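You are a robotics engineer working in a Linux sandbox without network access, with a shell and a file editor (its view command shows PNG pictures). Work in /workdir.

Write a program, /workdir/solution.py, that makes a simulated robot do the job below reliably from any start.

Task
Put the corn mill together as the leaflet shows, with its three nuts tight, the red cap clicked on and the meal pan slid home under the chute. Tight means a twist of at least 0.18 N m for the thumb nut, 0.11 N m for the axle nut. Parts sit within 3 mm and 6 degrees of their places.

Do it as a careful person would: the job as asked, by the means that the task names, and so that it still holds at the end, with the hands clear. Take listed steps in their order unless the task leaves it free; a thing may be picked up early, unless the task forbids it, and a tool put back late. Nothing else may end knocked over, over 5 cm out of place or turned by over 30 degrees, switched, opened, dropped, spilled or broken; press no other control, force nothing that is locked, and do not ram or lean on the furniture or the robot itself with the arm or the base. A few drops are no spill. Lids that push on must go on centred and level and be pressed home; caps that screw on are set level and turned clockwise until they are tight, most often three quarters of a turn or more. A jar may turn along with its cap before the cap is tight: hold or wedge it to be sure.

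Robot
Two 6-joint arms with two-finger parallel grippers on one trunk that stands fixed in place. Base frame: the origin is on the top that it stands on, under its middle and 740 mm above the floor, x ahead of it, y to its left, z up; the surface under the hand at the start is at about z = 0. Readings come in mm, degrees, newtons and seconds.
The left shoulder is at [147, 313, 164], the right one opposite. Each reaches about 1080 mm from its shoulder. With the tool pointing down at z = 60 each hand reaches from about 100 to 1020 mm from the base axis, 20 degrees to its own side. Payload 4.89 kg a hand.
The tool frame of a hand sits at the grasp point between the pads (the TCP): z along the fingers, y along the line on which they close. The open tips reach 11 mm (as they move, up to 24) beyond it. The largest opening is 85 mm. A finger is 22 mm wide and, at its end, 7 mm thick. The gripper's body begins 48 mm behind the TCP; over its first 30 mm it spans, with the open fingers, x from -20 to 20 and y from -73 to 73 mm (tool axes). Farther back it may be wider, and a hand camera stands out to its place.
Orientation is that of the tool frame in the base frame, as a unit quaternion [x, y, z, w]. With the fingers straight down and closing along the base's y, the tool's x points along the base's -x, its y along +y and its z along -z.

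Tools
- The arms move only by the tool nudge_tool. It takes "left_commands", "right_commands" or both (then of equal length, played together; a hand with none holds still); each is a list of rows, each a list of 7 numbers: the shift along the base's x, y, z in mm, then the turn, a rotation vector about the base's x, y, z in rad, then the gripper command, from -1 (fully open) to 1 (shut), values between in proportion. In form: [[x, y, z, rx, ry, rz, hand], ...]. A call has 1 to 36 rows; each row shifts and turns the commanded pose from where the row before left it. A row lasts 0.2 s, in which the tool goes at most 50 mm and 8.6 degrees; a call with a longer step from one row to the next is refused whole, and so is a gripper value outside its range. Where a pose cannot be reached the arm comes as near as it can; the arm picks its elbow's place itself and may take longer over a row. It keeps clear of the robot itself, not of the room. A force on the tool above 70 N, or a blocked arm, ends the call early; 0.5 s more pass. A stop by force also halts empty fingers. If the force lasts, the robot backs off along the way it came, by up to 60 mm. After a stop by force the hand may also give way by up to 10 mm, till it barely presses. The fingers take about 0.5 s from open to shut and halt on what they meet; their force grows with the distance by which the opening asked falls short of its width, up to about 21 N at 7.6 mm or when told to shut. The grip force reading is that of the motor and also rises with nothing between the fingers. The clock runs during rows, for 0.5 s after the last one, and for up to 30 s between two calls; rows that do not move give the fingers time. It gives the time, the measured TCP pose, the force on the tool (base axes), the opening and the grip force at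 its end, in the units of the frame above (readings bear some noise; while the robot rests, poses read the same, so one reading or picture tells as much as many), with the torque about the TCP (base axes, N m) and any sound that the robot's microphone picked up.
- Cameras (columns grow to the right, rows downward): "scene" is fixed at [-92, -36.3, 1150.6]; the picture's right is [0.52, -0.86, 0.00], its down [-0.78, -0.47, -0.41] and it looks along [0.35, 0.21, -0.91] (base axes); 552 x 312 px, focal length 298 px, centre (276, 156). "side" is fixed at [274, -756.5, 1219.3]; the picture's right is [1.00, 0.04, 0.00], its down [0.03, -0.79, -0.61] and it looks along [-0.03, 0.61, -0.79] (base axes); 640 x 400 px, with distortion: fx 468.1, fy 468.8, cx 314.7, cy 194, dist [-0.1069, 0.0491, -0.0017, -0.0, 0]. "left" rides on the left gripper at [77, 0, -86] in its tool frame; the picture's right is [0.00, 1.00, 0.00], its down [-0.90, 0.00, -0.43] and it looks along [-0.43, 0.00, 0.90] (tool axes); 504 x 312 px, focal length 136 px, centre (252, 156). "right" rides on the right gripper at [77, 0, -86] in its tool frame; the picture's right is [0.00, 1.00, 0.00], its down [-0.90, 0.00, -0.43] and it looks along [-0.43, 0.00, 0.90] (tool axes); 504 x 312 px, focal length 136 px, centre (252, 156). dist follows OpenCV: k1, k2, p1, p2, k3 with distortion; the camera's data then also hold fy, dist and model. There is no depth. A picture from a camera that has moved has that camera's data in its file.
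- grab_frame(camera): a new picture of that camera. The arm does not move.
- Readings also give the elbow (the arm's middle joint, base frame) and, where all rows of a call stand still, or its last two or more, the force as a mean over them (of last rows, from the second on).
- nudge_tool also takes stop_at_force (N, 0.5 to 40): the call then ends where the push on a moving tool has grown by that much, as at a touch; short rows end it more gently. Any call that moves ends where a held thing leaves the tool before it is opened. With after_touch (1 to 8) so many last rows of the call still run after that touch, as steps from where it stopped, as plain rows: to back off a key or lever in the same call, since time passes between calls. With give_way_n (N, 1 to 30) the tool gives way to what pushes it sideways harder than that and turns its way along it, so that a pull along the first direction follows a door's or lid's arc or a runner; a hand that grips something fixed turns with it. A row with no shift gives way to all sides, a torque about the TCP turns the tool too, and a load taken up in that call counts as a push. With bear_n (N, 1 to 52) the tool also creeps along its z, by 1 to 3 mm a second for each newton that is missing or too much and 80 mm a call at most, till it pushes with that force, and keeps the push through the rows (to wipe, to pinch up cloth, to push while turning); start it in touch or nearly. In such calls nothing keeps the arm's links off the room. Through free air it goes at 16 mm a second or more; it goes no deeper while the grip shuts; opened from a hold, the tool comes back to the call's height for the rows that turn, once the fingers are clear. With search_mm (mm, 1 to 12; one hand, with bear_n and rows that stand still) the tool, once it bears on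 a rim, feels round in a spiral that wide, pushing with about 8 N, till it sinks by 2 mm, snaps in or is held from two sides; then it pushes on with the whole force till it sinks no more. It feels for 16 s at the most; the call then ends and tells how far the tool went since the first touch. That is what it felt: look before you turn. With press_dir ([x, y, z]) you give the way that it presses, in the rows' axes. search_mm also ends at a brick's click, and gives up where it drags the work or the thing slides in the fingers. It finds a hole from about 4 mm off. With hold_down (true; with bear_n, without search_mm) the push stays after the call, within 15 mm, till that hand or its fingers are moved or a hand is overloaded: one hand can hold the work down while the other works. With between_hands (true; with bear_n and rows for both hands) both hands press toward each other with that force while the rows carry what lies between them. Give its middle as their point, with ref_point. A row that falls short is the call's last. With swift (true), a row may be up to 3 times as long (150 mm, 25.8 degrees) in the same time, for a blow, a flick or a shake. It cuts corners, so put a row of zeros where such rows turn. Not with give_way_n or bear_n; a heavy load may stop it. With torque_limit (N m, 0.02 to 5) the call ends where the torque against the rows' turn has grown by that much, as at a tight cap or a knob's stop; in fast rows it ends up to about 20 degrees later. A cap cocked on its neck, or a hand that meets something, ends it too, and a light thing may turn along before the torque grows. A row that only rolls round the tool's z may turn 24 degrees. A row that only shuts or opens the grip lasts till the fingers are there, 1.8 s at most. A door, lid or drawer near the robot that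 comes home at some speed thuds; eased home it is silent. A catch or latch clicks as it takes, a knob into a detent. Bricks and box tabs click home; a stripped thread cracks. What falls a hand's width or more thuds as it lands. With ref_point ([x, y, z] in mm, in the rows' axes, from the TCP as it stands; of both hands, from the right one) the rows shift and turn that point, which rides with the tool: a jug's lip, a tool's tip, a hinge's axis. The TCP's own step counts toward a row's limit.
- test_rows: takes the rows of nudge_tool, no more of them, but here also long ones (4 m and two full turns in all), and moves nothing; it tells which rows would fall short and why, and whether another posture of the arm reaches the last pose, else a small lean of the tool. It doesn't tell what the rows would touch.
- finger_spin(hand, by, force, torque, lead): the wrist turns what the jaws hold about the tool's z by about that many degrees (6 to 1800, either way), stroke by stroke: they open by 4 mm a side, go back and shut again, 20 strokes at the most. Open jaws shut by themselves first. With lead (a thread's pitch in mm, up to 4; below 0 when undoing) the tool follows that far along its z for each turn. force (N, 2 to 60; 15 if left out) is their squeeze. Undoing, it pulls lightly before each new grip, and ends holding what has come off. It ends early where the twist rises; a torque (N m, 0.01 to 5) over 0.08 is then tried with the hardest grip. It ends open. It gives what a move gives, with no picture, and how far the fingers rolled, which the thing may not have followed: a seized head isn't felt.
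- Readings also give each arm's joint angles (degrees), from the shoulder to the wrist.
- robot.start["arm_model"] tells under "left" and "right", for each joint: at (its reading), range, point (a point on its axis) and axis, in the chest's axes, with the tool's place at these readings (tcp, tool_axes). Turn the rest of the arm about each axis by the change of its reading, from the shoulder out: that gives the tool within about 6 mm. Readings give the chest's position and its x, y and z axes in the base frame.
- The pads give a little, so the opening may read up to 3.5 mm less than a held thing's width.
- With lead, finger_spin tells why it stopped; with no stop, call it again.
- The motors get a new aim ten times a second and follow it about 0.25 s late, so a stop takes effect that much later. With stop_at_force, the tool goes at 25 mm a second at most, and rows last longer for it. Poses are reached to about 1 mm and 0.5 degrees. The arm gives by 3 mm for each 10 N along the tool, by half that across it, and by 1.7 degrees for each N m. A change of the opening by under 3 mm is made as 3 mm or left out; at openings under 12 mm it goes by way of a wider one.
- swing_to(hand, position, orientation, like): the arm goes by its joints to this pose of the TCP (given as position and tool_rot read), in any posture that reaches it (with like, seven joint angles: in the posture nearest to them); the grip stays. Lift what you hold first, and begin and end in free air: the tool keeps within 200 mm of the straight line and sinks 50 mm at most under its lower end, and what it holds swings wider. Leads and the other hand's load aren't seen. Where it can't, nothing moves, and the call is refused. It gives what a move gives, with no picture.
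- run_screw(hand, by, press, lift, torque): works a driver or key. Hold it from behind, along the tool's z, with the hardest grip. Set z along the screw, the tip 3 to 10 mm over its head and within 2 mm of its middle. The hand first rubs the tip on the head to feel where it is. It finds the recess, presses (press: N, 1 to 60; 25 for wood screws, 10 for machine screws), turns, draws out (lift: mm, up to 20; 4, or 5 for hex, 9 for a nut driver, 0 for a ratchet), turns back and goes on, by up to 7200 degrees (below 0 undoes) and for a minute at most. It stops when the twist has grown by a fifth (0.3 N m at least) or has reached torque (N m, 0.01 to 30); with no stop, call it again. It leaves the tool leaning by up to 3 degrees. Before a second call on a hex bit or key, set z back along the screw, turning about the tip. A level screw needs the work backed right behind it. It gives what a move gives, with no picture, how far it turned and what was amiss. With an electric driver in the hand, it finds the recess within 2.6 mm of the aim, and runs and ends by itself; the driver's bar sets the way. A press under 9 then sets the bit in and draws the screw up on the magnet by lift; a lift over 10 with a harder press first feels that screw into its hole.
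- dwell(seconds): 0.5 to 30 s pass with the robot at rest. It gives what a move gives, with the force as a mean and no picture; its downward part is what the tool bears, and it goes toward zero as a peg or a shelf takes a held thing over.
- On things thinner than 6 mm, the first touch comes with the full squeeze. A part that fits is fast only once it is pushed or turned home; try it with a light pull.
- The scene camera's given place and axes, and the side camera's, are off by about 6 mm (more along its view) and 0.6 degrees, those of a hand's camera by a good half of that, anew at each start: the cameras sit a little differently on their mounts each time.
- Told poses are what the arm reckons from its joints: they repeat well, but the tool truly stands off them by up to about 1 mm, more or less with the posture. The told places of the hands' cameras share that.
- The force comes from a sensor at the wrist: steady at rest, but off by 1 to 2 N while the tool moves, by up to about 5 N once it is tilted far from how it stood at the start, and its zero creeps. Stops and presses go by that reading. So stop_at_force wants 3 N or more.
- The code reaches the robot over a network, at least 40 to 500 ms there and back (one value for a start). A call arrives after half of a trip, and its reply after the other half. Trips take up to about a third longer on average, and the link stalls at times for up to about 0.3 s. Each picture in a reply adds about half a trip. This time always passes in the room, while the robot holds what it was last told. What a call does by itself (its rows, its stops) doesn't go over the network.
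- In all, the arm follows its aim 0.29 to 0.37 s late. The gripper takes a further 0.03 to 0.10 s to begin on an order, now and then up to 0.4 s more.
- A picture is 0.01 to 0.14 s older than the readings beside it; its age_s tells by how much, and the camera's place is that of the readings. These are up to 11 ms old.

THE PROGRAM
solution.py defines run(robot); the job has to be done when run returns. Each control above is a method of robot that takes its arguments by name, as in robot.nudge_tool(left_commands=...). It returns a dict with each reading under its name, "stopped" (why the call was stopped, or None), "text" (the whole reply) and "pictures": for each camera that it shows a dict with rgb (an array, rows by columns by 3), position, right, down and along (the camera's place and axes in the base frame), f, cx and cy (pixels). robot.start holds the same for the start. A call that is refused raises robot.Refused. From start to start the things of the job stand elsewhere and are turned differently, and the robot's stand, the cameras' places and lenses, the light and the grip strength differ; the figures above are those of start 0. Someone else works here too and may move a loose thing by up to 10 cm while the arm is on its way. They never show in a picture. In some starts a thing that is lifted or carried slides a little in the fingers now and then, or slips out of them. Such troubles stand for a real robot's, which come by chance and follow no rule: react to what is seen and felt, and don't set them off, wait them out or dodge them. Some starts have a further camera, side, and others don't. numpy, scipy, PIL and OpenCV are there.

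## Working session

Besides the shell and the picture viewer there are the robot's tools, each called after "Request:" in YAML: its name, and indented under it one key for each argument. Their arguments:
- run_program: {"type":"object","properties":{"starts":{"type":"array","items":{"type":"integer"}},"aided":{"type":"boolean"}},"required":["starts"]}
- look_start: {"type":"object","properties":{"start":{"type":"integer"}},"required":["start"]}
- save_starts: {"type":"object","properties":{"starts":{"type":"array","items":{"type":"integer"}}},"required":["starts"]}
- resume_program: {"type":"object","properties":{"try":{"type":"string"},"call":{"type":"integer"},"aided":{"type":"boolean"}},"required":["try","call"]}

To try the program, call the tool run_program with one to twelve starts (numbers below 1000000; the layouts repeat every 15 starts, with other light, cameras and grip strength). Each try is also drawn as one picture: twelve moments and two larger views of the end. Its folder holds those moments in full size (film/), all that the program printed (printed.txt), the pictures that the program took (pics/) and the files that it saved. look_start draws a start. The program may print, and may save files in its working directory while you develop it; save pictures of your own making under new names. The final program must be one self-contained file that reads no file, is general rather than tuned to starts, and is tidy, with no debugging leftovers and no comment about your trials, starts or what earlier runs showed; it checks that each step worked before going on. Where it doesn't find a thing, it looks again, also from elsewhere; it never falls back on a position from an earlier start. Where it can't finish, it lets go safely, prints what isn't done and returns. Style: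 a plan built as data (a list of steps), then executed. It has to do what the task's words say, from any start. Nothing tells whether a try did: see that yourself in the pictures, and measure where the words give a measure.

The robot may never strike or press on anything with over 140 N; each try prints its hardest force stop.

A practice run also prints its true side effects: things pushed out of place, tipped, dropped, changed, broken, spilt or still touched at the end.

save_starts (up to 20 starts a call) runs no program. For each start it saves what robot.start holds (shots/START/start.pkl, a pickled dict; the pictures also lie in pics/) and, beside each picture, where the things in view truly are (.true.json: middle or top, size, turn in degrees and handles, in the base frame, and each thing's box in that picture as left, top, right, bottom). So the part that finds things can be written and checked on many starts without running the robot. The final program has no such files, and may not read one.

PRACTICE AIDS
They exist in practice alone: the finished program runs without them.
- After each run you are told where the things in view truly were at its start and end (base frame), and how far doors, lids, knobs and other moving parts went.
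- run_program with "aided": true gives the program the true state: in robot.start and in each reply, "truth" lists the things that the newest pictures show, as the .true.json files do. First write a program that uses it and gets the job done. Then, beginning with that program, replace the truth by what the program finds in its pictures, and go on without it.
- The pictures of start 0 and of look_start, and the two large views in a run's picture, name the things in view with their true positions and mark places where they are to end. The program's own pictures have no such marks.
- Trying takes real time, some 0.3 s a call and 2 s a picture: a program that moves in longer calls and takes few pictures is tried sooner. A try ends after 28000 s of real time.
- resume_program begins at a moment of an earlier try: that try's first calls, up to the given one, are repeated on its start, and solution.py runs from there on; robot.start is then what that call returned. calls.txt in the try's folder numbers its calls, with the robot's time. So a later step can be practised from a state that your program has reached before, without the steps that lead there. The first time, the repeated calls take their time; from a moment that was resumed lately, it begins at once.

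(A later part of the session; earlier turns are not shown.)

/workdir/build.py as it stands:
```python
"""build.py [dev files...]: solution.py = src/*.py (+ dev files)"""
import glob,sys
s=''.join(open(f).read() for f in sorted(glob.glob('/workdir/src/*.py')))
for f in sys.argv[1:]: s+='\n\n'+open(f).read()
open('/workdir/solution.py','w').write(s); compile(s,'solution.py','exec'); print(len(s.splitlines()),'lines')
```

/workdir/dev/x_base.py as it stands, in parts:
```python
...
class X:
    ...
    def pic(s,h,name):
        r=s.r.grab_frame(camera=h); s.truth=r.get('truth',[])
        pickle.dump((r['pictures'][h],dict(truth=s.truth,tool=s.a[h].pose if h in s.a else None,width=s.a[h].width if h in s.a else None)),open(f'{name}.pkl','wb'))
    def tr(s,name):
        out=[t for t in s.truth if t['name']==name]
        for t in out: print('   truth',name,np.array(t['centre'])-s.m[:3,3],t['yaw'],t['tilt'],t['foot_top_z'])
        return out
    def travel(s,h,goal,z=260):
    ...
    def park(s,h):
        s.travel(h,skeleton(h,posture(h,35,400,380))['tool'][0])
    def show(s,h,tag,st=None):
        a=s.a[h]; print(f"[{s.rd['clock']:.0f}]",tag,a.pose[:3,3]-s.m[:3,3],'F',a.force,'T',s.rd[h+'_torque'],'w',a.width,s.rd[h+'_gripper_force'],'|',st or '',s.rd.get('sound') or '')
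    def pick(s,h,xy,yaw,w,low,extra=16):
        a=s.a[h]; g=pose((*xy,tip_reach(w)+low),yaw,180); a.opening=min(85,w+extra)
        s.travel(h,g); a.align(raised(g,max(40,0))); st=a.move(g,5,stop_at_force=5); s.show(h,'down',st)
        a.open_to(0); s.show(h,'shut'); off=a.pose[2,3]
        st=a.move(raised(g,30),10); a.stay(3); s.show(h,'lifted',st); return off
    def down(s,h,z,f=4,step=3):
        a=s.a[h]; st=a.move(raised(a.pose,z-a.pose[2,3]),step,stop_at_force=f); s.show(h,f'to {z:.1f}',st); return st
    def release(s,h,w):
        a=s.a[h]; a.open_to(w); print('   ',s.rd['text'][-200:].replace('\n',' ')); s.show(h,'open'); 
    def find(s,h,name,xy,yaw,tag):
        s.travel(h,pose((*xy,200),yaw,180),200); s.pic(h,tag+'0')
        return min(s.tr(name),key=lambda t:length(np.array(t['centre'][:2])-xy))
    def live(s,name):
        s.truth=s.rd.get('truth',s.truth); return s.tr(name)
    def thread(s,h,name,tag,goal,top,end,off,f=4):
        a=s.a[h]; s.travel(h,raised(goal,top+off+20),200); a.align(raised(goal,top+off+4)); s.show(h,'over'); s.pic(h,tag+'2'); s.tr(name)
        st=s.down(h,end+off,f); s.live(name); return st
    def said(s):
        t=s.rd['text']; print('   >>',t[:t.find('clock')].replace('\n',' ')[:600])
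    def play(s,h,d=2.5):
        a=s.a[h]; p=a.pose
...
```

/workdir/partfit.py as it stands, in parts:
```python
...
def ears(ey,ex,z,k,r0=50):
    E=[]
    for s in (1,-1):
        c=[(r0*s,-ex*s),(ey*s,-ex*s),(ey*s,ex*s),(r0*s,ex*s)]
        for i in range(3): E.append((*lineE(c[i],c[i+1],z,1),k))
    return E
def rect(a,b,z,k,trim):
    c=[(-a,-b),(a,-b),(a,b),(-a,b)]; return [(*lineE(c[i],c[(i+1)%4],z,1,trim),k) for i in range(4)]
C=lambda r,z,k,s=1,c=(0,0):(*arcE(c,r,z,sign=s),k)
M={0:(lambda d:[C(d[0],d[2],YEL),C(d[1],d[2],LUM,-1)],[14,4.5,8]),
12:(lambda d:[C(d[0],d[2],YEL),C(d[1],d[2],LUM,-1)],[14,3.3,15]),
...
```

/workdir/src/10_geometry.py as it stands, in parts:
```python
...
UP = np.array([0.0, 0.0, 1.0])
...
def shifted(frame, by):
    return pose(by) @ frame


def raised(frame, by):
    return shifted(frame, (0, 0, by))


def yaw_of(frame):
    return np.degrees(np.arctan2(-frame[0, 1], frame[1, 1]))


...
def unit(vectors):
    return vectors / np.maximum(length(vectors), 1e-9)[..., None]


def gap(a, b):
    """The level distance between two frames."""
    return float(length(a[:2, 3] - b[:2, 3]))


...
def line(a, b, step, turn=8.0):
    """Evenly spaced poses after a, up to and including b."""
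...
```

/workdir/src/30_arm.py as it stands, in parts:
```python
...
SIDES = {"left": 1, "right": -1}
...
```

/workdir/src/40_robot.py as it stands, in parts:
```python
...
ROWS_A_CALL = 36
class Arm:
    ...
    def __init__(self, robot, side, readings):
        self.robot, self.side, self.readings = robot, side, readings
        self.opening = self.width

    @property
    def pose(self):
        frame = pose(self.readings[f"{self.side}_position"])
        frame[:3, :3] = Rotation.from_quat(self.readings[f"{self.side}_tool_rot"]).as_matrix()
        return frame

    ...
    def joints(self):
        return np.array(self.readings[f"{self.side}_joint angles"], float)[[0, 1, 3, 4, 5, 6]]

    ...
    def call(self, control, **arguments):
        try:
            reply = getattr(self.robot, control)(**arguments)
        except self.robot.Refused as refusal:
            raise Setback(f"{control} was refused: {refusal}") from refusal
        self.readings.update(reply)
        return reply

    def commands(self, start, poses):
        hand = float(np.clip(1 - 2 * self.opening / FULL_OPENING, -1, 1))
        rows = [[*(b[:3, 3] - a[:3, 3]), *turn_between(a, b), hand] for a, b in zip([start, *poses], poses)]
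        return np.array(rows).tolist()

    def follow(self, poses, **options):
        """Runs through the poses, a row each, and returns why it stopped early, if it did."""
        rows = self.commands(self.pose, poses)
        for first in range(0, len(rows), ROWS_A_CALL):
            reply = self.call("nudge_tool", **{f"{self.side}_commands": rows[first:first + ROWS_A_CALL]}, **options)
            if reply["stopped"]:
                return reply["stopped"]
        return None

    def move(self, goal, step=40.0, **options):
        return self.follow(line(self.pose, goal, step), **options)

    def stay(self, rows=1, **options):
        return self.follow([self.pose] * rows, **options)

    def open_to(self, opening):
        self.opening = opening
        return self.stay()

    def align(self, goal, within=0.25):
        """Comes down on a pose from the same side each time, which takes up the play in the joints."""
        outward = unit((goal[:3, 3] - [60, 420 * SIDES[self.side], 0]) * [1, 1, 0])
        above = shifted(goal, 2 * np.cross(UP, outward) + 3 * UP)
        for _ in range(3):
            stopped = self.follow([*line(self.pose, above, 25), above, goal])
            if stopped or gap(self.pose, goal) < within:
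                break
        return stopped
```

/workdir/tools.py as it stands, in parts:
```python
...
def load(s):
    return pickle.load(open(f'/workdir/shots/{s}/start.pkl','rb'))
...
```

```bash
cd /workdir; python - <<'E'
import re
s=open('src/40_robot.py').read()
s=s.replace("self.opening = self.width\n","self.opening, self.aim = self.width, self.pose\n")
s=s[:s.index("    def follow(")]+'''    def follow(self, poses, **options):
        """Runs through the poses, a row each, and returns why it stopped early, if it did."""
        rows, stopped = self.commands(self.aim, poses), None
        while rows and not stopped:
            stopped = self.call("nudge_tool", **{f"{self.side}_commands": rows[:ROWS_A_CALL]}, **options)["stopped"]
            rows = rows[ROWS_A_CALL:]
        self.aim = self.pose if stopped or {"bear_n", "give_way_n"} & set(options) else poses[-1]
        return stopped

    def move(self, goal, step=40.0, **options):
        return self.follow(line(self.aim, goal, step), **options)

    def stay(self, rows=1, **options):
        return self.follow([self.aim] * rows, **options)

    def open_to(self, opening):
        self.opening = opening
        return self.stay()

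    def align(self, goal, within=0.3):
        """Comes down on a pose from the same side each time, which takes up the play in the joints."""
        outward = unit((goal[:3, 3] - [60, 420 * SIDES[self.side], 0]) * [1, 1, 0])
        above = shifted(goal, 2 * np.cross(UP, outward) + 3 * UP)
        for _ in range(3):
            stopped = self.follow([*line(self.aim, above, 25), above, goal])
            self.aim = self.pose
            if stopped or gap(self.pose, goal) < within:
                break
        return stopped
'''
open('src/40_robot.py','w').write(s)
s=open('dev/x_base.py').read()
s=s.replace("a.move(raised(a.pose,z-a.pose[2,3]),step","a.move(raised(a.aim,z-a.aim[2,3]),step").replace("print('   ',s.rd['text'][-200:].replace('\\n',' ')); ","")
s=s.replace("        st=s.down(h,end+off,f); s.live(name); return st","""        for i in range(3):
            st=s.down(h,end+off,f); s.live(name)
            if not st or a.pose[2,3]<end+off+6: break
            st=a.stay(3,bear_n=8,search_mm=3); s.show(h,'search',st); s.said(); s.live(name)
            if a.pose[2,3]<end+off+6: break
        return st""")
s=s.replace("st or ''","(st or '')[:60]").replace("t=s.rd['text']; print('   >>',t[:t.find('clock')].replace('\\n',' ')[:600])","print('   >>',[l for l in s.rd['text'].split('\\n') if not l.startswith(('left_','right_','chest','clock','truth','left joints','right joints'))],[k for k in s.rd if not k.startswith(('left','right','chest'))])")
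open('dev/x_base.py','w').write(s)
E
cat > dev/x1.py <<'E'
def run(robot):
    x=X(robot,(310.1,-70.1)); m=x.m; t0=time.time(); h='left'; a=x.a[h]
    n='feed worm'; t=x.find(h,n,(449,203),-36,'wo')
    off=x.pick(h,t['centre'][:2],t['yaw'],35,20,16)
    x.thread(h,n,'wo',m@pose((0,0,0),0,180),185.5,95,off)
    x.release(h,47); a.move(raised(a.pose,90)); x.pic(h,'wo4'); x.tr(n); x.tr('square drive sleeve'); print(time.time()-t0)
    n='burr ring'; t=x.find(h,n,(190,130),3,'bu'); P=pose((*t['centre'][:2],0),t['yaw']); G=pose((-62,0,0),0,180)
    off=x.pick(h,(P@G)[:2,3],t['yaw'],28,1.5,16)
    x.travel(h,m@pose((0,0,200+off),-90)@G); a.move(m@pose((0,0,140+off),-90)@G,15)
    x.thread(h,n,'bu',m@pose((0,0,0),-90)@G,116,77,off); x.pic(h,'bu3'); x.tr(n)
    x.release(h,40); a.move(raised(a.pose,120)); x.pic(h,'bu4'); x.tr(n); x.tr('square drive sleeve'); print(time.time()-t0)
    x.park(h); h='right'; a=x.a[h]; x.m=m=pose((309.3,-70.2,0))
    n='corn hopper'; t=x.find(h,n,(420,-420),17,'ho'); P=pose((*t['centre'][:2],0),t['yaw']); G=pose((-78,0,0),0,180)
    off=x.pick(h,(P@G)[:2,3],t['yaw'],28,.8,16); x.pic(h,'ho1'); x.tr(n)
    x.travel(h,m@pose((0,0,200+off),90)@G); a.move(m@pose((0,0,140+off),90)@G,15)
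    x.thread(h,n,'ho',m@pose((0,0,0),90)@G,116,89,off); x.pic(h,'ho3'); x.tr(n)
    x.release(h,40); a.move(raised(a.pose,120)); x.pic(h,'ho4'); x.tr(n); x.tr('square drive sleeve'); print(time.time()-t0)
    n='stud spacer'; t=x.find(h,n,(242,-206),90,'sp')
    off=x.pick(h,t['centre'][:2],90,20,1.5); x.pic(h,'sp1'); x.tr(n)
    x.thread(h,n,'sp',m@pose((0,-88,0),90,180),116,93,off)
    x.release(h,30); a.move(raised(a.pose,90)); x.pic(h,'sp4'); x.tr(n); print(time.time()-t0)
E
python build.py dev/x_base.py dev/x1.py; tail -1 runs/012_start14/calls.txt
```

```text
553 lines
130 202.9 s grab_frame
```

Request:
resume_program:
  try: "runs/012_start14"
  call: 130
  aided: true

```text
start 14: the program ran to its end; ended at 348 s after 94 calls; force stops 0; side effects: none; picture: runs/013_start14/film.png
truly, at the start (base frame, mm): thrust ring middle [144.0, -22.0, 4.0], turned 157.0 degrees; square drive sleeve middle [445.0, 110.0, 50.0], turned 84.0 degrees; cone burr middle [444.0, 17.0, 12.0], turned 25.0 degrees; feed worm middle [449.0, 203.0, 19.0], turned -36.0 degrees; burr ring middle [253.0, 133.0, 6.0], turned 3.0 degrees; corn hopper middle [482.0, -406.0, 28.0], turned 17.0 degrees; stud spacer middle [134.0, -104.0, 4.0], turned 95.0 degrees; stud spacer middle [242.0, -206.0, 4.0], turned 164.0 degrees; spacing collar middle [106.0, 172.0, 8.0], turned 72.0 degrees; mill crank middle [491.0, 301.0, 29.0], turned 172.0 degrees; crank grip middle [277.0, -338.0, 20.0], turned -119.0 degrees; meal pan middle [302.0, -534.0, 16.0], turned -153.0 degrees; thumb nut middle [392.0, -230.0, 8.0], turned 7.0 degrees; thumb nut middle [428.0, -134.0, 8.0], turned 136.0 degrees; grip cap middle [192.0, -336.0, 7.0], turned -129.0 degrees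; axle nut middle [155.0, -149.0, 10.0], turned -176.0 degrees
truly, at the end (base frame, mm): thrust ring middle [310.0, -70.0, 67.0], turned -141.0 degrees; square drive sleeve middle [310.0, -70.0, 121.0], turned 90.0 degrees; cone burr middle [310.0, -69.0, 86.0], turned 0.0 degrees; feed worm middle [310.0, -70.0, 117.0], turned 1.0 degrees; burr ring middle [311.0, -70.0, 86.0], turned -90.0 degrees; corn hopper middle [310.0, -70.0, 120.0], turned 90.0 degrees; stud spacer middle [134.0, -104.0, 4.0], turned 95.0 degrees; stud spacer middle [310.0, -158.0, 101.0], turned 163.0 degrees; spacing collar middle [106.0, 172.0, 8.0], turned 72.0 degrees; mill crank middle [491.0, 301.0, 29.0], turned 172.0 degrees; crank grip middle [277.0, -338.0, 20.0], turned -119.0 degrees; meal pan middle [210.0, -70.0, 47.0], turned -88.0 degrees; thumb nut middle [392.0, -230.0, 8.0], turned 7.0 degrees; thumb nut middle [428.0, -134.0, 8.0], turned 136.0 degrees; grip cap middle [192.0, -336.0, 7.0], turned -129.0 degrees; axle nut middle [155.0, -149.0, 10.0], turned -176.0 degrees
 0. ] T [-0.1, 0.03, 0.0] w 40.3 0.1 |  
   truth burr ring [ 0.9  0.1 86. ] -90.0 0 [80.0, 92.0]
   truth square drive sleeve [ -0.1   0.1 121. ] 90.0 0 [71.0, 171.0]
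140.39284825325012
   truth corn hopper [ 172.7 -335.8   28. ] 17.0 0 [0.0, 55.0]
[293] down [  98.1 -358.9   24.9] F [-1.6 -0.3  2.1] T [0.04, -0.24, 0.0] w 43.6 0.0 |  
[295] shut [  98.1 -358.8   25. ] F [ 0.1 -0.5  1.2] T [0.05, 0.08, -0.02] w 28.1 33.4 |  
[298] lifted [  97.4 -358.8   54.2] F [-0.1 -1.3 -0.2] T [0.18, 0.06, -0.02] w 28.1 34.3 |  
   truth corn hopper [ 171.7 -336.8   57. ] 17.0 0 [29.0, 84.0]
[312] over [ -0.2 -78.4 145.1] F [-0.7 -0.1 -0.6] T [-0.07, -0.1, -0.02] w 28.1 33.3 |  
   truth corn hopper [ -0.3  -0.8 148. ] 90.0 0 [120.0, 177.0]
[315] to 114.0 [  0.4 -78.1 116.6] F [-0.4  0.   0.5] T [-0.04, -0.06, -0.01] w 28.1 34.2 | stopped in row 11 (right hand): the force on the tool change 
   truth corn hopper [  0.7   0.2 120. ] 90.0 0 [92.0, 148.0]
   truth corn hopper [  0.7   0.2 120. ] 90.0 0 [92.0, 148.0]
[317] open [  0.3 -78.2 116.6] F [-0.3 -0.5  0.1] T [0.07, -0.04, 0.01] w 40.0 0.1 |  
   truth corn hopper [  0.7   0.2 120. ] 90.0 0 [92.0, 147.0]
   truth square drive sleeve [  0.7   0.2 121. ] 90.0 0 [71.0, 171.0]
214.6914291381836
   truth stud spacer [-175.3  -33.8    4. ] 95.0 0 [0.0, 8.0]
   truth stud spacer [ -67.3 -135.8    4. ] 164.0 0 [0.0, 8.0]
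[330] down [ -67.5 -135.5   26. ] F [-0.6 -0.8  0.2] T [0.11, -0.06, 0.0] w 36.0 0.1 |  
[331] shut [ -67.5 -135.5   26.1] F [-0.1 -0.8  0.4] T [0.11, 0.0, -0.01] w 19.1 34.0 |  
[334] lifted [ -67.3 -135.7   56.6] F [-0.3  0.1  0.2] T [0.0, -0.04, -0.03] w 19.1 33.8 |  
   truth stud spacer [-175.3  -33.8    4. ] 95.0 0 [0.0, 8.0]
   truth stud spacer [ -66.3 -135.8   34. ] 163.0 0 [30.0, 39.0]
[342] over [ -0.3 -88.2 146.2] F [-1.   0.4  0.3] T [-0.05, -0.14, -0.01] w 19.1 33.6 |  
   truth stud spacer [-175.3  -33.8    4. ] 95.0 0 [0.0, 8.0]
   truth stud spacer [  0.7 -87.8 125. ] 163.0 0 [120.0, 129.0]
[345] to 119.1 [ -0.2 -88.2 122.9] F [ 0.3 -0.4  2.5] T [0.05, 0.01, -0.02] w 19.1 34.0 | stopped in row 10 (right hand): the force on the tool change 
   truth stud spacer [-175.3  -33.8    4. ] 95.0 0 [0.0, 8.0]
   truth stud spacer [  0.7 -87.8 101. ] 163.0 0 [97.0, 105.0]
[346] open [ -0.3 -88.2 123. ] F [ 0.  -0.8  1.2] T [0.1, 0.0, -0.02] w 29.9 0.0 |  
   truth stud spacer [-175.3  -33.8    4. ] 95.0 0 [0.0, 8.0]
   truth stud spacer [  0.7 -87.8 101. ] 163.0 0 [97.0, 105.0]
276.41681456565857
```

```bash
cd /workdir; cut -c1-420 runs/013_start14/printed.txt | head -40
```

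```text
   truth feed worm [138.9 273.1  19. ] -36.0 0 [0.0, 38.0]
[216] down [139.  272.8  42.6] F [ 0.6  0.7 -0.7] T [-0.09, 0.08, 0.0] w 51.1 0.1 |  
[218] shut [139.  272.8  42.7] F [ 0.2  0.5 -0.1] T [-0.07, 0.03, 0.01] w 34.9 33.9 |  
[221] lifted [139.1 273.1  72.7] F [ 0.3  0.5 -1.2] T [-0.07, 0.04, -0.02] w 34.9 34.0 |  
[229] over [  0.1   0.3 232.8] F [ 0.7  0.5 -1. ] T [-0.07, 0.1, 0.0] w 34.9 33.5 |  
   truth feed worm [ -0.1   0.1 209. ] 1.0 0 [190.0, 228.0]
[236] to 137.7 [ -0.4  -0.1 140.7] F [0.9 0.8 0.8] T [-0.09, 0.09, 0.0] w 34.9 33.4 | stopped in row 32 (left hand): the force on the tool changed 
   truth feed worm [ -0.1   0.1 117. ] 1.0 0 [98.0, 136.0]
[238] open [ -0.4  -0.1 140.6] F [0.8 0.5 0. ] T [-0.06, 0.12, 0.0] w 47.5 0.0 |  
   truth feed worm [ -0.1   0.1 117. ] 1.0 0 [98.0, 136.0]
   truth square drive sleeve [ -0.1   0.1 121. ] 90.0 0 [71.0, 171.0]
67.53538131713867
   truth burr ring [-57.1 203.1   6. ] 3.0 0 [0.0, 12.0]
[250] down [-119.2  200.2   25.5] F [ 0.4  0.4 -0.1] T [-0.07, 0.06, 0.01] w 44.6 0.0 |  
[252] shut [-119.3  200.1   25.6] F [-0.6  0.9  0.2] T [-0.11, -0.2, 0.06] w 28.1 33.9 |  
[255] lifted [-119.9  200.2   55.4] F [ 0.4  0.3 -3. ] T [-0.05, 0.22, -0.01] w 28.1 34.0 |  
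[269] over [  0.9  62.7 145.5] F [ 0.5  0.5 -3. ] T [0.1, 0.08, 0.01] w 28.1 33.3 |  
   truth burr ring [  0.9   0.1 126. ] -90.0 0 [119.0, 132.0]
[273] to 102.6 [  0.5  62.3 105.6] F [ 0.1  0.7 -2.2] T [0.0, 0.03, -0.01] w 28.1 33.9 | stopped in row 15 (left hand): the force on the tool changed 
   truth burr ring [ 0.9  0.1 86. ] -90.0 0 [80.0, 92.0]
   truth burr ring [ 0.9  0.1 86. ] -90.0 0 [80.0, 92.0]
[275] open [  0.6  62.3 105.8] F [0.2 0.7 0. ] T [-0.1, 0.03, 0.0] w 40.3 0.1 |  
   truth burr ring [ 0.9  0.1 86. ] -90.0 0 [80.0, 92.0]
   truth square drive sleeve [ -0.1   0.1 121. ] 90.0 0 [71.0, 171.0]
140.39284825325012
   truth corn hopper [ 172.7 -335.8   28. ] 17.0 0 [0.0, 55.0]
[293] down [  98.1 -358.9   24.9] F [-1.6 -0.3  2.1] T [0.04, -0.24, 0.0] w 43.6 0.0 |  
[295] shut [  98.1 -358.8   25. ] F [ 0.1 -0.5  1.2] T [0.05, 0.08, -0.02] w 28.1 33.4 |  
[298] lifted [  97.4 -358.8   54.2] F [-0.1 -1.3 -0.2] T [0.18, 0.06, -0.02] w 28.1 34.3 |  
   truth corn hopper [ 171.7 -336.8   57. ] 17.0 0 [29.0, 84.0]
[312] over [ -0.2 -78.4 145.1] F [-0.7 -0.1 -0.6] T [-0.07, -0.1, -0.02] w 28.1 33.3 |  
   truth corn hopper [ -0.3  -0.8 148. ] 90.0 0 [120.0, 177.0]
[315] to 114.0 [  0.4 -78.1 116.6] F [-0.4  0.   0.5] T [-0.04, -0.06, -0.01] w 28.1 34.2 | stopped in row 11 (right hand): the force on the tool change 
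   truth corn hopper [  0.7   0.2 120. ] 90.0 0 [92.0, 148.0]
   truth corn hopper [  0.7   0.2 120. ] 90.0 0 [92.0, 148.0]
[317] open [  0.3 -78.2 116.6] F [-0.3 -0.5  0.1] T [0.07, -0.04, 0.01] w 40.0 0.1 |  
   truth corn hopper [  0.7   0.2 120. ] 90.0 0 [92.0, 147.0]
   truth square drive sleeve [  0.7   0.2 121. ] 90.0 0 [71.0, 171.0]
214.6914291381836
   truth stud spacer [-175.3  -33.8    4. ] 95.0 0 [0.0, 8.0]
```

```bash
cd /workdir
cat >> dev/x_base.py <<'E'
    def spin(s,h,name,**k):
        a=s.a[h]; r=a.call('finger_spin',hand=h,**k); a.aim=a.pose; a.opening=a.width; s.show(h,f'spin {k} yaw {yaw_of(a.pose):.0f}',r['stopped']); s.said(); s.live(name)
E
cat > dev/x1.py <<'E'
def run(robot):
    x=X(robot,(309.5,-70.1)); m=x.m; t0=time.time(); h='right'; a=x.a[h]
    n='thumb nut'; t=x.find(h,n,(392,-230),0,'tn')
    off=x.pick(h,t['centre'][:2],0,28,5); x.pic(h,'tn1'); x.tr(n)
    goal=m@pose((0,-88,0),90,180)
    x.travel(h,raised(goal,116+off+20),200); a.align(raised(goal,116+off+4)); x.down(h,102+off,3,1.5); x.said(); x.pic(h,'tn2'); x.tr(n)
    x.spin(h,n,by=360,force=15,torque=0.25,lead=1.0); print(time.time()-t0)
    x.spin(h,n,by=720,force=15,torque=0.25,lead=1.0); print(time.time()-t0)
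    x.pic(h,'tn3'); x.tr(n)
E
python build.py dev/x_base.py dev/x1.py; tail -1 runs/013_start14/calls.txt
```

```text
543 lines
224 347.7 s grab_frame
```

Request:
resume_program:
  try: "runs/013_start14"
  call: 224
  aided: true

```text
start 14: the program ran to its end; ended at 445 s after 22 calls; force stops 0; side effects: none; picture: runs/014_start14/film.png
truly, at the start (base frame, mm): thrust ring middle [144.0, -22.0, 4.0], turned 157.0 degrees; square drive sleeve middle [445.0, 110.0, 50.0], turned 84.0 degrees; cone burr middle [444.0, 17.0, 12.0], turned 25.0 degrees; feed worm middle [449.0, 203.0, 19.0], turned -36.0 degrees; burr ring middle [253.0, 133.0, 6.0], turned 3.0 degrees; corn hopper middle [482.0, -406.0, 28.0], turned 17.0 degrees; stud spacer middle [134.0, -104.0, 4.0], turned 95.0 degrees; stud spacer middle [242.0, -206.0, 4.0], turned 164.0 degrees; spacing collar middle [106.0, 172.0, 8.0], turned 72.0 degrees; mill crank middle [491.0, 301.0, 29.0], turned 172.0 degrees; crank grip middle [277.0, -338.0, 20.0], turned -119.0 degrees; meal pan middle [302.0, -534.0, 16.0], turned -153.0 degrees; thumb nut middle [392.0, -230.0, 8.0], turned 7.0 degrees; thumb nut middle [428.0, -134.0, 8.0], turned 136.0 degrees; grip cap middle [192.0, -336.0, 7.0], turned -129.0 degrees; axle nut middle [155.0, -149.0, 10.0], turned -176.0 degrees
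truly, at the end (base frame, mm): square drive sleeve middle [310.0, -70.0, 121.0], turned 90.0 degrees; cone burr middle [310.0, -69.0, 86.0], turned 0.0 degrees; feed worm middle [310.0, -70.0, 117.0], turned 1.0 degrees; burr ring middle [252.0, 133.0, 6.0], turned 3.0 degrees; corn hopper middle [310.0, -70.0, 108.0], turned 90.0 degrees; stud spacer middle [134.0, -104.0, 4.0], turned 95.0 degrees; stud spacer middle [310.0, -157.0, 89.0], turned 161.0 degrees; spacing collar middle [106.0, 172.0, 8.0], turned 72.0 degrees; mill crank middle [491.0, 301.0, 29.0], turned 172.0 degrees; crank grip middle [277.0, -338.0, 20.0], turned -119.0 degrees; meal pan middle [210.0, -70.0, 47.0], turned -88.0 degrees; thumb nut middle [310.0, -158.0, 116.0], turned 104.0 degrees; thumb nut middle [428.0, -134.0, 8.0], turned 136.0 degrees; grip cap middle [192.0, -336.0, 7.0], turned -129.0 degrees; axle nut middle [155.0, -149.0, 10.0], turned -176.0 degrees; leaflet middle [619.0, -70.0, 133.0], turned -90.0 degrees
   truth thumb nut [  82.5 -159.9    8. ] 7.0 0 [0.0, 15.0]
   truth thumb nut [118.5 -63.9   8. ] 136.0 0 [0.0, 15.0]
[362] down [  82.8 -161.1   28.5] F [-0.9 -0.3  0.8] T [0.04, -0.12, 0.0] w 44.3 0.0 |  
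[363] shut [  82.8 -161.1   28.6] F [-0.7 -0.5  0.2] T [0.07, -0.07, 0.0] w 27.7 33.8 |  
[366] lifted [  82.8 -161.    58.8] F [-0.1 -1.  -0.6] T [0.12, -0.01, -0.01] w 27.7 33.3 |  
   truth thumb nut [  82.5 -160.9   38. ] 8.0 2 [30.0, 46.0]
   truth thumb nut [118.5 -63.9   8. ] 136.0 0 [0.0, 15.0]
[377] to 130.6 [ -0.4 -87.8 144.5] F [-1.   0.9  0. ] T [0.05, -0.12, 0.0] w 27.7 33.7 | stopped in row 5 (right hand): the force on the tool changed 
   >> ["stopped in row 5 (right hand): the force on the tool changed by as much as was asked; the commanded pose now lies on the row's line, as far along as the tool got"] ['stopped', 'text', 'clock', 'taken', 'truth', 'pictures', 'arm_model', 'stopped in row 5 (right hand)']
   truth thumb nut [  0.5 -88.9 123. ] 98.0 1 [116.0, 131.0]
   truth thumb nut [118.5 -63.9   8. ] 136.0 0 [0.0, 15.0]
[397] spin {'by': 360, 'force': 15, 'torque': 0.25, 'lead': 1.0} yaw -90 [ -0.2 -87.4 144.5] F [-0.7 -0.4 -0.2] T [0.04, -0.11, -0.02] w 41.8 0.1 |  
   >> ['fingers rolled: 360.0', 'strokes: 3'] ['stopped', 'text', 'clock', 'taken', 'truth', 'pictures', 'arm_model', 'stopped in row 5 (right hand)', 'fingers rolled', 'strokes']
   truth thumb nut [  0.5 -87.9 118. ] 100.0 0 [110.0, 125.0]
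   truth thumb nut [118.5 -63.9   8. ] 136.0 0 [0.0, 15.0]
79.36727476119995
[445] spin {'by': 720, 'force': 15, 'torque': 0.25, 'lead': 1.0} yaw -90 [ -0.3 -88.5 141.9] F [-0.1 -0.2  0.7] T [0.02, -0.01, -0.01] w 41.0 0.0 |  
   >> ['fingers rolled: 720.0', 'strokes: 5'] ['stopped', 'text', 'clock', 'taken', 'truth', 'pictures', 'arm_model', 'stopped in row 5 (right hand)', 'fingers rolled', 'strokes']
   truth thumb nut [  0.5 -87.9 116. ] 104.0 0 [108.0, 123.0]
   truth thumb nut [118.5 -63.9   8. ] 136.0 0 [0.0, 15.0]
157.6884593963623
   truth thumb nut [  0.5 -87.9 116. ] 104.0 0 [108.0, 123.0]
   truth thumb nut [118.5 -63.9   8. ] 136.0 0 [0.0, 15.0]
```

```bash
cd /workdir; cut -c1-900 runs/014_start14/printed.txt | head -40
```

```text
   truth thumb nut [  82.5 -159.9    8. ] 7.0 0 [0.0, 15.0]
   truth thumb nut [118.5 -63.9   8. ] 136.0 0 [0.0, 15.0]
[362] down [  82.8 -161.1   28.5] F [-0.9 -0.3  0.8] T [0.04, -0.12, 0.0] w 44.3 0.0 |  
[363] shut [  82.8 -161.1   28.6] F [-0.7 -0.5  0.2] T [0.07, -0.07, 0.0] w 27.7 33.8 |  
[366] lifted [  82.8 -161.    58.8] F [-0.1 -1.  -0.6] T [0.12, -0.01, -0.01] w 27.7 33.3 |  
   truth thumb nut [  82.5 -160.9   38. ] 8.0 2 [30.0, 46.0]
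   truth thumb nut [118.5 -63.9   8. ] 136.0 0 [0.0, 15.0]
[377] to 130.6 [ -0.4 -87.8 144.5] F [-1.   0.9  0. ] T [0.05, -0.12, 0.0] w 27.7 33.7 | stopped in row 5 (right hand): the force on the tool changed 
   >> ["stopped in row 5 (right hand): the force on the tool changed by as much as was asked; the commanded pose now lies on the row's line, as far along as the tool got"] ['stopped', 'text', 'clock', 'taken', 'truth', 'pictures', 'arm_model', 'stopped in row 5 (right hand)']
   truth thumb nut [  0.5 -88.9 123. ] 98.0 1 [116.0, 131.0]
   truth thumb nut [118.5 -63.9   8. ] 136.0 0 [0.0, 15.0]
[397] spin {'by': 360, 'force': 15, 'torque': 0.25, 'lead': 1.0} yaw -90 [ -0.2 -87.4 144.5] F [-0.7 -0.4 -0.2] T [0.04, -0.11, -0.02] w 41.8 0.1 |  
   >> ['fingers rolled: 360.0', 'strokes: 3'] ['stopped', 'text', 'clock', 'taken', 'truth', 'pictures', 'arm_model', 'stopped in row 5 (right hand)', 'fingers rolled', 'strokes']
   truth thumb nut [  0.5 -87.9 118. ] 100.0 0 [110.0, 125.0]
   truth thumb nut [118.5 -63.9   8. ] 136.0 0 [0.0, 15.0]
79.36727476119995
[445] spin {'by': 720, 'force': 15, 'torque': 0.25, 'lead': 1.0} yaw -90 [ -0.3 -88.5 141.9] F [-0.1 -0.2  0.7] T [0.02, -0.01, -0.01] w 41.0 0.0 |  
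   >> ['fingers rolled: 720.0', 'strokes: 5'] ['stopped', 'text', 'clock', 'taken', 'truth', 'pictures', 'arm_model', 'stopped in row 5 (right hand)', 'fingers rolled', 'strokes']
   truth thumb nut [  0.5 -87.9 116. ] 104.0 0 [108.0, 123.0]
   truth thumb nut [118.5 -63.9   8. ] 136.0 0 [0.0, 15.0]
157.6884593963623
   truth thumb nut [  0.5 -87.9 116. ] 104.0 0 [108.0, 123.0]
   truth thumb nut [118.5 -63.9   8. ] 136.0 0 [0.0, 15.0]
```

```bash
cd /workdir; ls runs/014_start14 runs/014_start14/film; ls runs/014_start14/pics | head -50; sed -n '148,182p' runs/014_start14/calls.txt | tr '\n' ';'; echo; sed -n '148,182p' runs/013_start14/calls.txt | tr '\n' ';'; python -c "
import pickle,numpy as np
np.set_printoptions(suppress=True,precision=2)
X=pickle.load(open('millfit.pkl','rb')); print(X[10:].reshape(3,-1))"
```

```text
runs/014_start14:
calls.txt
film
film.png
pics
printed.txt
solution.py
tn0.pkl
tn1.pkl
tn2.pkl
tn3.pkl

runs/014_start14/film:
00_203s.png
01_214s.png
02_238s.png
03_250s.png
04_264s.png
05_278s.png
06_309s.png
07_326s.png
08_345s.png
09_365s.png
10_445s.png
11_445s.png
266_right.json
266_right.png
268_right.json
268_right.png
279_right.json
279_right.png
286_right.json
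286_right.png
291_right.json
291_right.png
148 236.5 s nudge_tool;149 237.7 s nudge_tool;150 239.1 s nudge_tool;151 239.3 s grab_frame;152 241.4 s nudge_tool;153 241.5 s grab_frame;154 242.8 s nudge_tool;155 243.8 s nudge_tool;156 246.6 s nudge_tool;157 248.0 s nudge_tool;158 250.3 s nudge_tool;159 252.2 s nudge_tool;160 253.5 s nudge_tool;161 254.8 s nudge_tool;162 257.0 s nudge_tool;163 260.5 s nudge_tool;164 262.7 s nudge_tool;165 263.7 s nudge_tool;166 264.7 s nudge_tool;167 266.5 s nudge_tool;168 267.9 s nudge_tool;169 269.2 s nudge_tool;170 269.4 s grab_frame;171 273.5 s nudge_tool;172 273.7 s grab_frame;173 275.0 s nudge_tool;174 276.5 s nudge_tool;175 276.7 s grab_frame;176 277.8 s nudge_tool;177 282.0 s nudge_tool;178 284.3 s nudge_tool;179 284.4 s grab_frame;180 285.7 s nudge_tool;181 286.7 s nudge_tool;182 289.4 s nudge_tool;
148 236.5 s nudge_tool;149 237.7 s nudge_tool;150 239.1 s nudge_tool;151 239.3 s grab_frame;152 241.4 s nudge_tool;153 241.5 s grab_frame;154 242.8 s nudge_tool;155 243.8 s nudge_tool;156 246.6 s nudge_tool;157 248.0 s nudge_tool;158 250.3 s nudge_tool;159 252.2 s nudge_tool;160 253.5 s nudge_tool;161 254.9 s nudge_tool;162 256.9 s nudge_tool;163 260.3 s nudge_tool;164 262.5 s nudge_tool;165 263.7 s nudge_tool;166 264.7 s nudge_tool;167 266.5 s nudge_tool;168 267.9 s nudge_tool;169 269.3 s nudge_tool;170 269.4 s grab_frame;171 273.4 s nudge_tool;172 273.6 s grab_frame;173 274.9 s nudge_tool;174 276.4 s nudge_tool;175 276.6 s grab_frame;176 277.7 s nudge_tool;177 282.0 s nudge_tool;178 284.3 s nudge_tool;179 284.4 s grab_frame;180 285.7 s nudge_tool;181 286.7 s nudge_tool;182 289.4 s nudge_tool;[[259.9  129.2    0.06  -0.82  -0.05   3.58  -0.15  -0.01  -0.22  -0.1
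    0.15]
 [309.06 -70.72  -0.18   1.09   2.17  -7.13  -0.14   0.22   0.23  -0.06
    0.07]
 [308.7  -70.02  -0.07  -1.59   3.92  -6.54  -0.3    0.2    0.33   0.04
   -0.11]]
```

View /workdir/runs/014_start14/film.png

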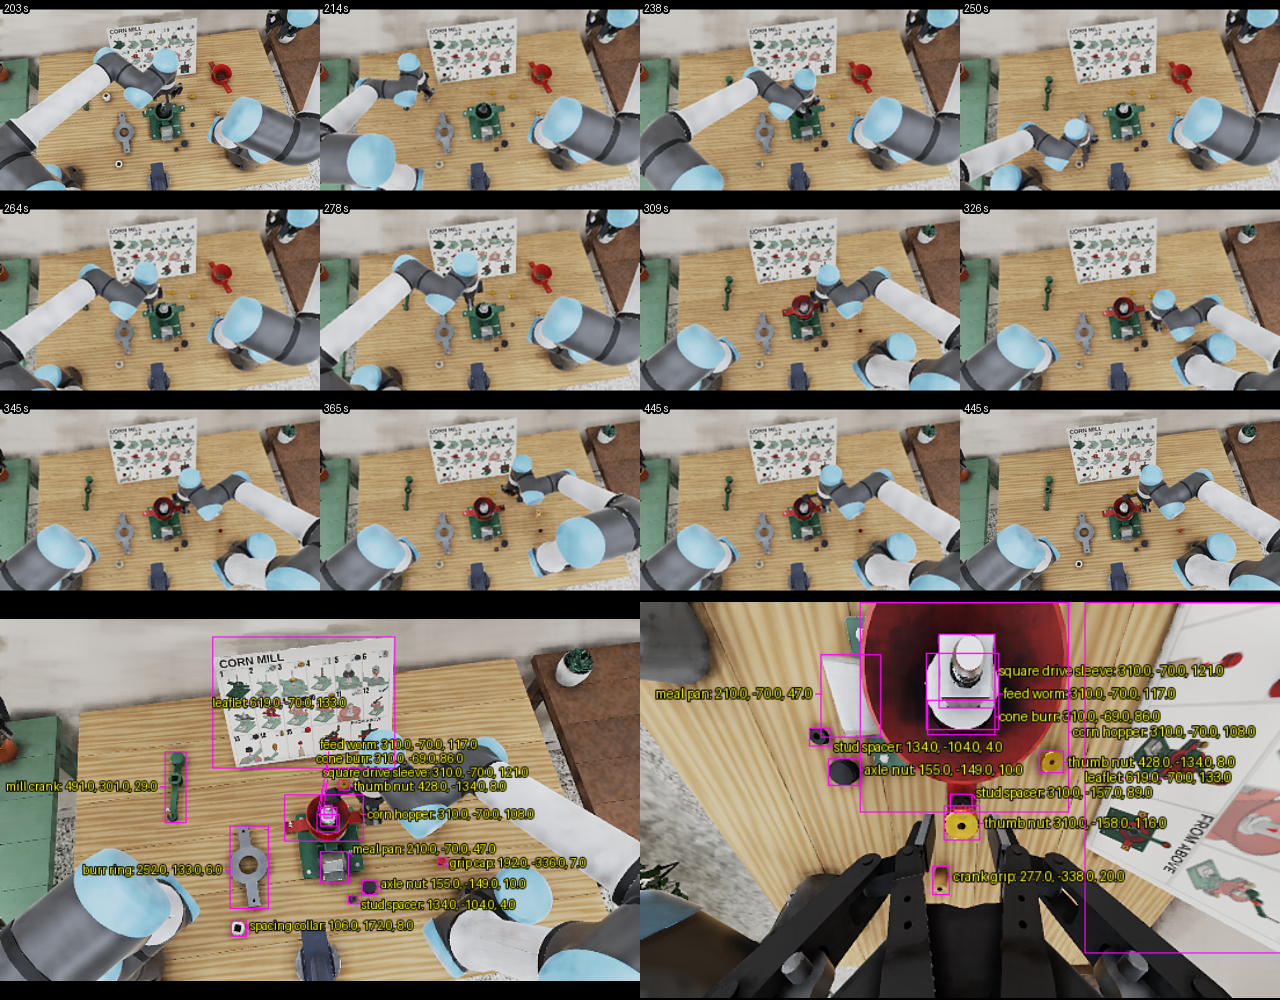

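```bash
cd /workdir; cat >> dev/x_base.py <<'E'
    def strokes(s,h,name,w,n,lim=.06,lead=1.0):
        a=s.a[h]
        def roll(deg,dz=0.):
            k=int(np.ceil(abs(deg)/23.5)); hand=1-2*a.opening/85
            return [[0,0,dz/k,0,0,-np.radians(deg)/k,hand]]*k
        def grip(o):
            a.opening=o; return [[0,0,0,0,0,0,1-2*o/85]]
        for i in range(n):
            t=s.rd['text']; room=[l for l in t.split('\n') if l.startswith(h+' joints allow')]; j6=a.joints[5]
            back=150+j6*SIDES[h]*-1 if 0 else None
            fw,bw=s.rd[f"{h} joints allow a turn about the tool's z of"]
            rows=grip(w+8)+roll(bw+15)+grip(0)+roll(fw-bw-30,-lead*(fw-bw-30)/360)
            r=a.call('nudge_tool',**{h+'_commands':rows},torque_limit=lim); a.aim=a.pose
            s.show(h,f'stroke {fw} {bw} j6 {a.joints[5]}',r['stopped']); s.live(name)
            if r['stopped']: s.said(); return True
    def creep(s,h,name,n,deg=4):
        a=s.a[h]
        for i in range(n):
            r=a.call('nudge_tool',**{h+'_commands':[[0,0,0,0,0,-np.radians(deg),1]]}); a.aim=a.pose; s.show(h,f'creep yaw {yaw_of(a.pose):.1f}',r['stopped']); s.said() if 'sound' in r['text'] or 'crack' in r['text'] else None
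        s.live(name)
E
cat > dev/x1.py <<'E'
def run(robot):
    x=X(robot,(309.2,-70.1)); m=x.m; t0=time.time(); h='right'; a=x.a[h]
    n='thumb nut'; t=x.find(h,n,(392,-230),0,'tn')
    off=x.pick(h,np.array(t['centre'][:2])-[1,0],0,28,5)
    goal=m@pose((0,-88,0),90,180)
    x.travel(h,raised(goal,116+off+20),200); a.align(raised(goal,116+off+4)); x.down(h,102+off,3,1.5); x.live(n)
    if a.pose[2,3]>114+off: st=a.stay(3,bear_n=8,search_mm=3); x.show(h,'search',st); x.said(); x.live(n)
    print([k for k in x.rd if 'allow' in k])
    x.strokes(h,n,28,3); print(time.time()-t0); x.pic(h,'tn3')
    x.release(h,40); a.move(raised(a.pose,90))
    n='axle nut'; t=x.find(h,n,(155,-149),-90,'an')
    x.park(h); h='left'; a=x.a[h]; x.m=m=pose((310,-70.1,0))
    n='spacing collar'; t=x.find(h,n,(106,172),162,'cl')
    off=x.pick(h,t['centre'][:2],t['yaw']+90,32,6); x.pic(h,'cl1'); x.tr(n)
    x.thread(h,n,'cl',m@pose((0,0,0),-90,180),185.5,133,off)
    x.release(h,42); a.move(raised(a.pose,70)); x.pic(h,'cl4'); x.tr(n); x.tr('square drive sleeve'); print(time.time()-t0)
    n='mill crank'; t=x.find(h,n,(500,300),0,'cr'); t=x.find(h,n,t['centre'][:2],0,'cr'); P=pose((*t['centre'][:2],0),t['yaw'])@pose((-16.5,0,0)); G=pose((0,0,0),180,180)
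    off=x.pick(h,(P@G)[:2,3],yaw_of(P@G),33,6); x.pic(h,'cr1'); x.tr(n)
    x.thread(h,n,'cr',m@G,185.5,149,off)
    x.release(h,45); a.move(raised(a.pose,70)); x.pic(h,'cr4'); x.tr(n); x.tr('square drive sleeve'); print(time.time()-t0)
    x.park(h); h='right'; a=x.a[h]; x.m=m=pose((309.2,-70.1,0))
    n='axle nut'; t=x.find(h,n,(155,-149),180,'an')
    off=x.pick(h,np.array(t['centre'][:2])-[1,0],180,34,5); x.pic(h,'an1'); x.tr(n)
    goal=m@pose((0,0,0),90,180)
    x.travel(h,raised(goal,186+off+40),200); a.align(raised(goal,186+off+4)); x.down(h,170+off,3,1.5); x.live(n)
    if a.pose[2,3]>184+off: st=a.stay(3,bear_n=8,search_mm=3); x.show(h,'search',st); x.said(); x.live(n)
    x.pic(h,'an2')
    x.strokes(h,n,34,12); x.live('mill crank'); x.creep(h,n,12); x.live('mill crank'); x.pic(h,'an3'); print(time.time()-t0)
E
python build.py dev/x_base.py dev/x1.py
```

```text
582 lines
```

Request:
resume_program:
  try: "runs/013_start14"
  call: 224
  aided: true

```text
start 14: the program ran to its end; ended at 613 s after 116 calls; force stops 0; side effects: cmill crown is still touched; picture: runs/015_start14/film.png
truly, at the start (base frame, mm): thrust ring middle [144.0, -22.0, 4.0], turned 157.0 degrees; square drive sleeve middle [445.0, 110.0, 50.0], turned 84.0 degrees; cone burr middle [444.0, 17.0, 12.0], turned 25.0 degrees; feed worm middle [449.0, 203.0, 19.0], turned -36.0 degrees; burr ring middle [253.0, 133.0, 6.0], turned 3.0 degrees; corn hopper middle [482.0, -406.0, 28.0], turned 17.0 degrees; stud spacer middle [134.0, -104.0, 4.0], turned 95.0 degrees; stud spacer middle [242.0, -206.0, 4.0], turned 164.0 degrees; spacing collar middle [106.0, 172.0, 8.0], turned 72.0 degrees; mill crank middle [491.0, 301.0, 29.0], turned 172.0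 degrees; crank grip middle [277.0, -338.0, 20.0], turned -119.0 degrees; meal pan middle [302.0, -534.0, 16.0], turned -153.0 degrees; thumb nut middle [392.0, -230.0, 8.0], turned 7.0 degrees; thumb nut middle [428.0, -134.0, 8.0], turned 136.0 degrees; grip cap middle [192.0, -336.0, 7.0], turned -129.0 degrees; axle nut middle [155.0, -149.0, 10.0], turned -176.0 degrees
truly, at the end (base frame, mm): square drive sleeve middle [310.0, -70.0, 121.0], turned 90.0 degrees; cone burr middle [310.0, -70.0, 86.0], turned 0.0 degrees; feed worm middle [310.0, -70.0, 117.0], turned 0.0 degrees; burr ring middle [252.0, 133.0, 6.0], turned 3.0 degrees; corn hopper middle [310.0, -70.0, 108.0], turned 90.0 degrees; stud spacer middle [134.0, -104.0, 4.0], turned 95.0 degrees; stud spacer middle [310.0, -157.0, 89.0], turned 161.0 degrees; spacing collar middle [310.0, -70.0, 144.0], turned 180.0 degrees; mill crank middle [327.0, -70.0, 181.0], turned 0.0 degrees; crank grip middle [277.0, -338.0, 20.0], turned -119.0 degrees; meal pan middle [210.0, -70.0, 47.0], turned -88.0 degrees; thumb nut middle [310.0, -158.0, 116.0], turned -123.0 degrees; thumb nut middle [428.0, -134.0, 8.0], turned 136.0 degrees; grip cap middle [192.0, -336.0, 7.0], turned -129.0 degrees; axle nut middle [310.0, -70.0, 183.0], turned 102.0 degrees; leaflet middle [619.0, -70.0, 133.0], turned -90.0 degrees
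 -55.0 0 [176.0, 196.0]
[585] stroke 10.0 -330.0 j6 151.0 [  0.4   0.3 202.1] F [-1.6 -5.1  3.6] T [0.03, -0.08, 0.01] w 33.1 33.8 |  
   truth axle nut [  0.8   0.1 185. ] -5.0 0 [175.0, 195.0]
[593] stroke 20.0 -320.0 j6 155.9 [  0.3   0.1 200.5] F [-2.  -5.1  2.6] T [0.0, -0.17, 0.01] w 32.8 34.0 |  
   truth axle nut [  0.8   0.1 184. ] 45.0 0 [174.0, 194.0]
[601] stroke 10.0 -330.0 j6 134.1 [  0.3   0.9 199.1] F [0.1 2.3 0.3] T [0.12, -0.06, -0.13] w 33.8 34.0 | stopped in row 30 (right hand): the torque grew by the amoun 
   truth axle nut [  0.8   0.1 183. ] 115.0 0 [173.0, 193.0]
   >> ['stopped in row 30 (right hand): the torque grew by the amount asked; the commanded pose is now the measured one'] ['stopped', 'text', 'clock', 'taken', 'truth', 'pictures', 'arm_model', 'stopped in row 5 (right hand)', 'the right tool went since the first touch', 'stopped in row 3 (right hand)', 'stopped in row 9 (left hand)', 'the left tool went since the first touch', 'stopped in row 3 (left hand)', 'stopped in row 14 (left hand)', 'stopped in row 6 (right hand)', 'stopped in row 30 (right hand)']
   truth mill crank [ 17.8   0.1 181. ] 0.0 0 [152.0, 211.0]
[602] creep yaw -101.2 [  0.5   0.9 199.1] F [ 1.2  3.2 -0.1] T [0.16, 0.06, 0.15] w 33.8 33.8 |  
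[603] creep yaw -105.0 [  0.6   0.9 199.1] F [ 0.5  3.  -0.1] T [0.25, -0.07, 0.18] w 33.8 34.1 |  
[604] creep yaw -109.1 [  0.6   0.8 199.1] F [-0.9  3.9  0.4] T [0.08, -0.17, 0.19] w 33.8 33.7 |  
[605] creep yaw -112.8 [  0.6   0.5 199.1] F [0.6 3.5 0.1] T [0.03, -0.02, 0.31] w 33.8 33.5 |  
[606] creep yaw -117.1 [  0.6   0.6 199.1] F [ 0.  -0.5  0.5] T [0.03, -0.1, 0.27] w 33.5 34.2 |  
[607] creep yaw -120.9 [  0.7   0.6 199.1] F [0.  0.6 0.3] T [-0.1, -0.06, 0.23] w 33.1 33.9 |  
[608] creep yaw -124.6 [  0.8   0.8 199.1] F [ 0.7 -0.3  0.3] T [0.05, -0.08, 0.57] w 32.8 33.6 |  
[609] creep yaw -128.2 [  0.6   0.4 199.1] F [ 0.   1.3 -0.3] T [-0.05, -0.19, 0.7] w 33.1 33.9 |  
[610] creep yaw -132.5 [  0.6   0.4 199. ] F [ 0.2 -0.3  0.5] T [0.02, -0.05, 0.57] w 33.5 33.5 |  
[611] creep yaw -136.7 [  0.8   0.4 199. ] F [-0.6 -1.7  0.6] T [0.15, -0.2, 0.45] w 33.8 33.7 |  
[612] creep yaw -138.8 [  0.4   0.  199. ] F [-0.7  2.8 -0.5] T [0.02, -0.18, 0.38] w 33.8 33.6 |  
[613] creep yaw -138.9 [  0.4   0.  199. ] F [-3.5  4.2 -0.4] T [-0.03, -0.2, 0.35] w 33.8 33.2 |  
   truth axle nut [  0.8   0.1 183. ] 102.0 0 [173.0, 193.0]
   truth mill crank [ 17.8   0.1 181. ] 0.0 0 [152.0, 211.0]
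465.8858160972595
```

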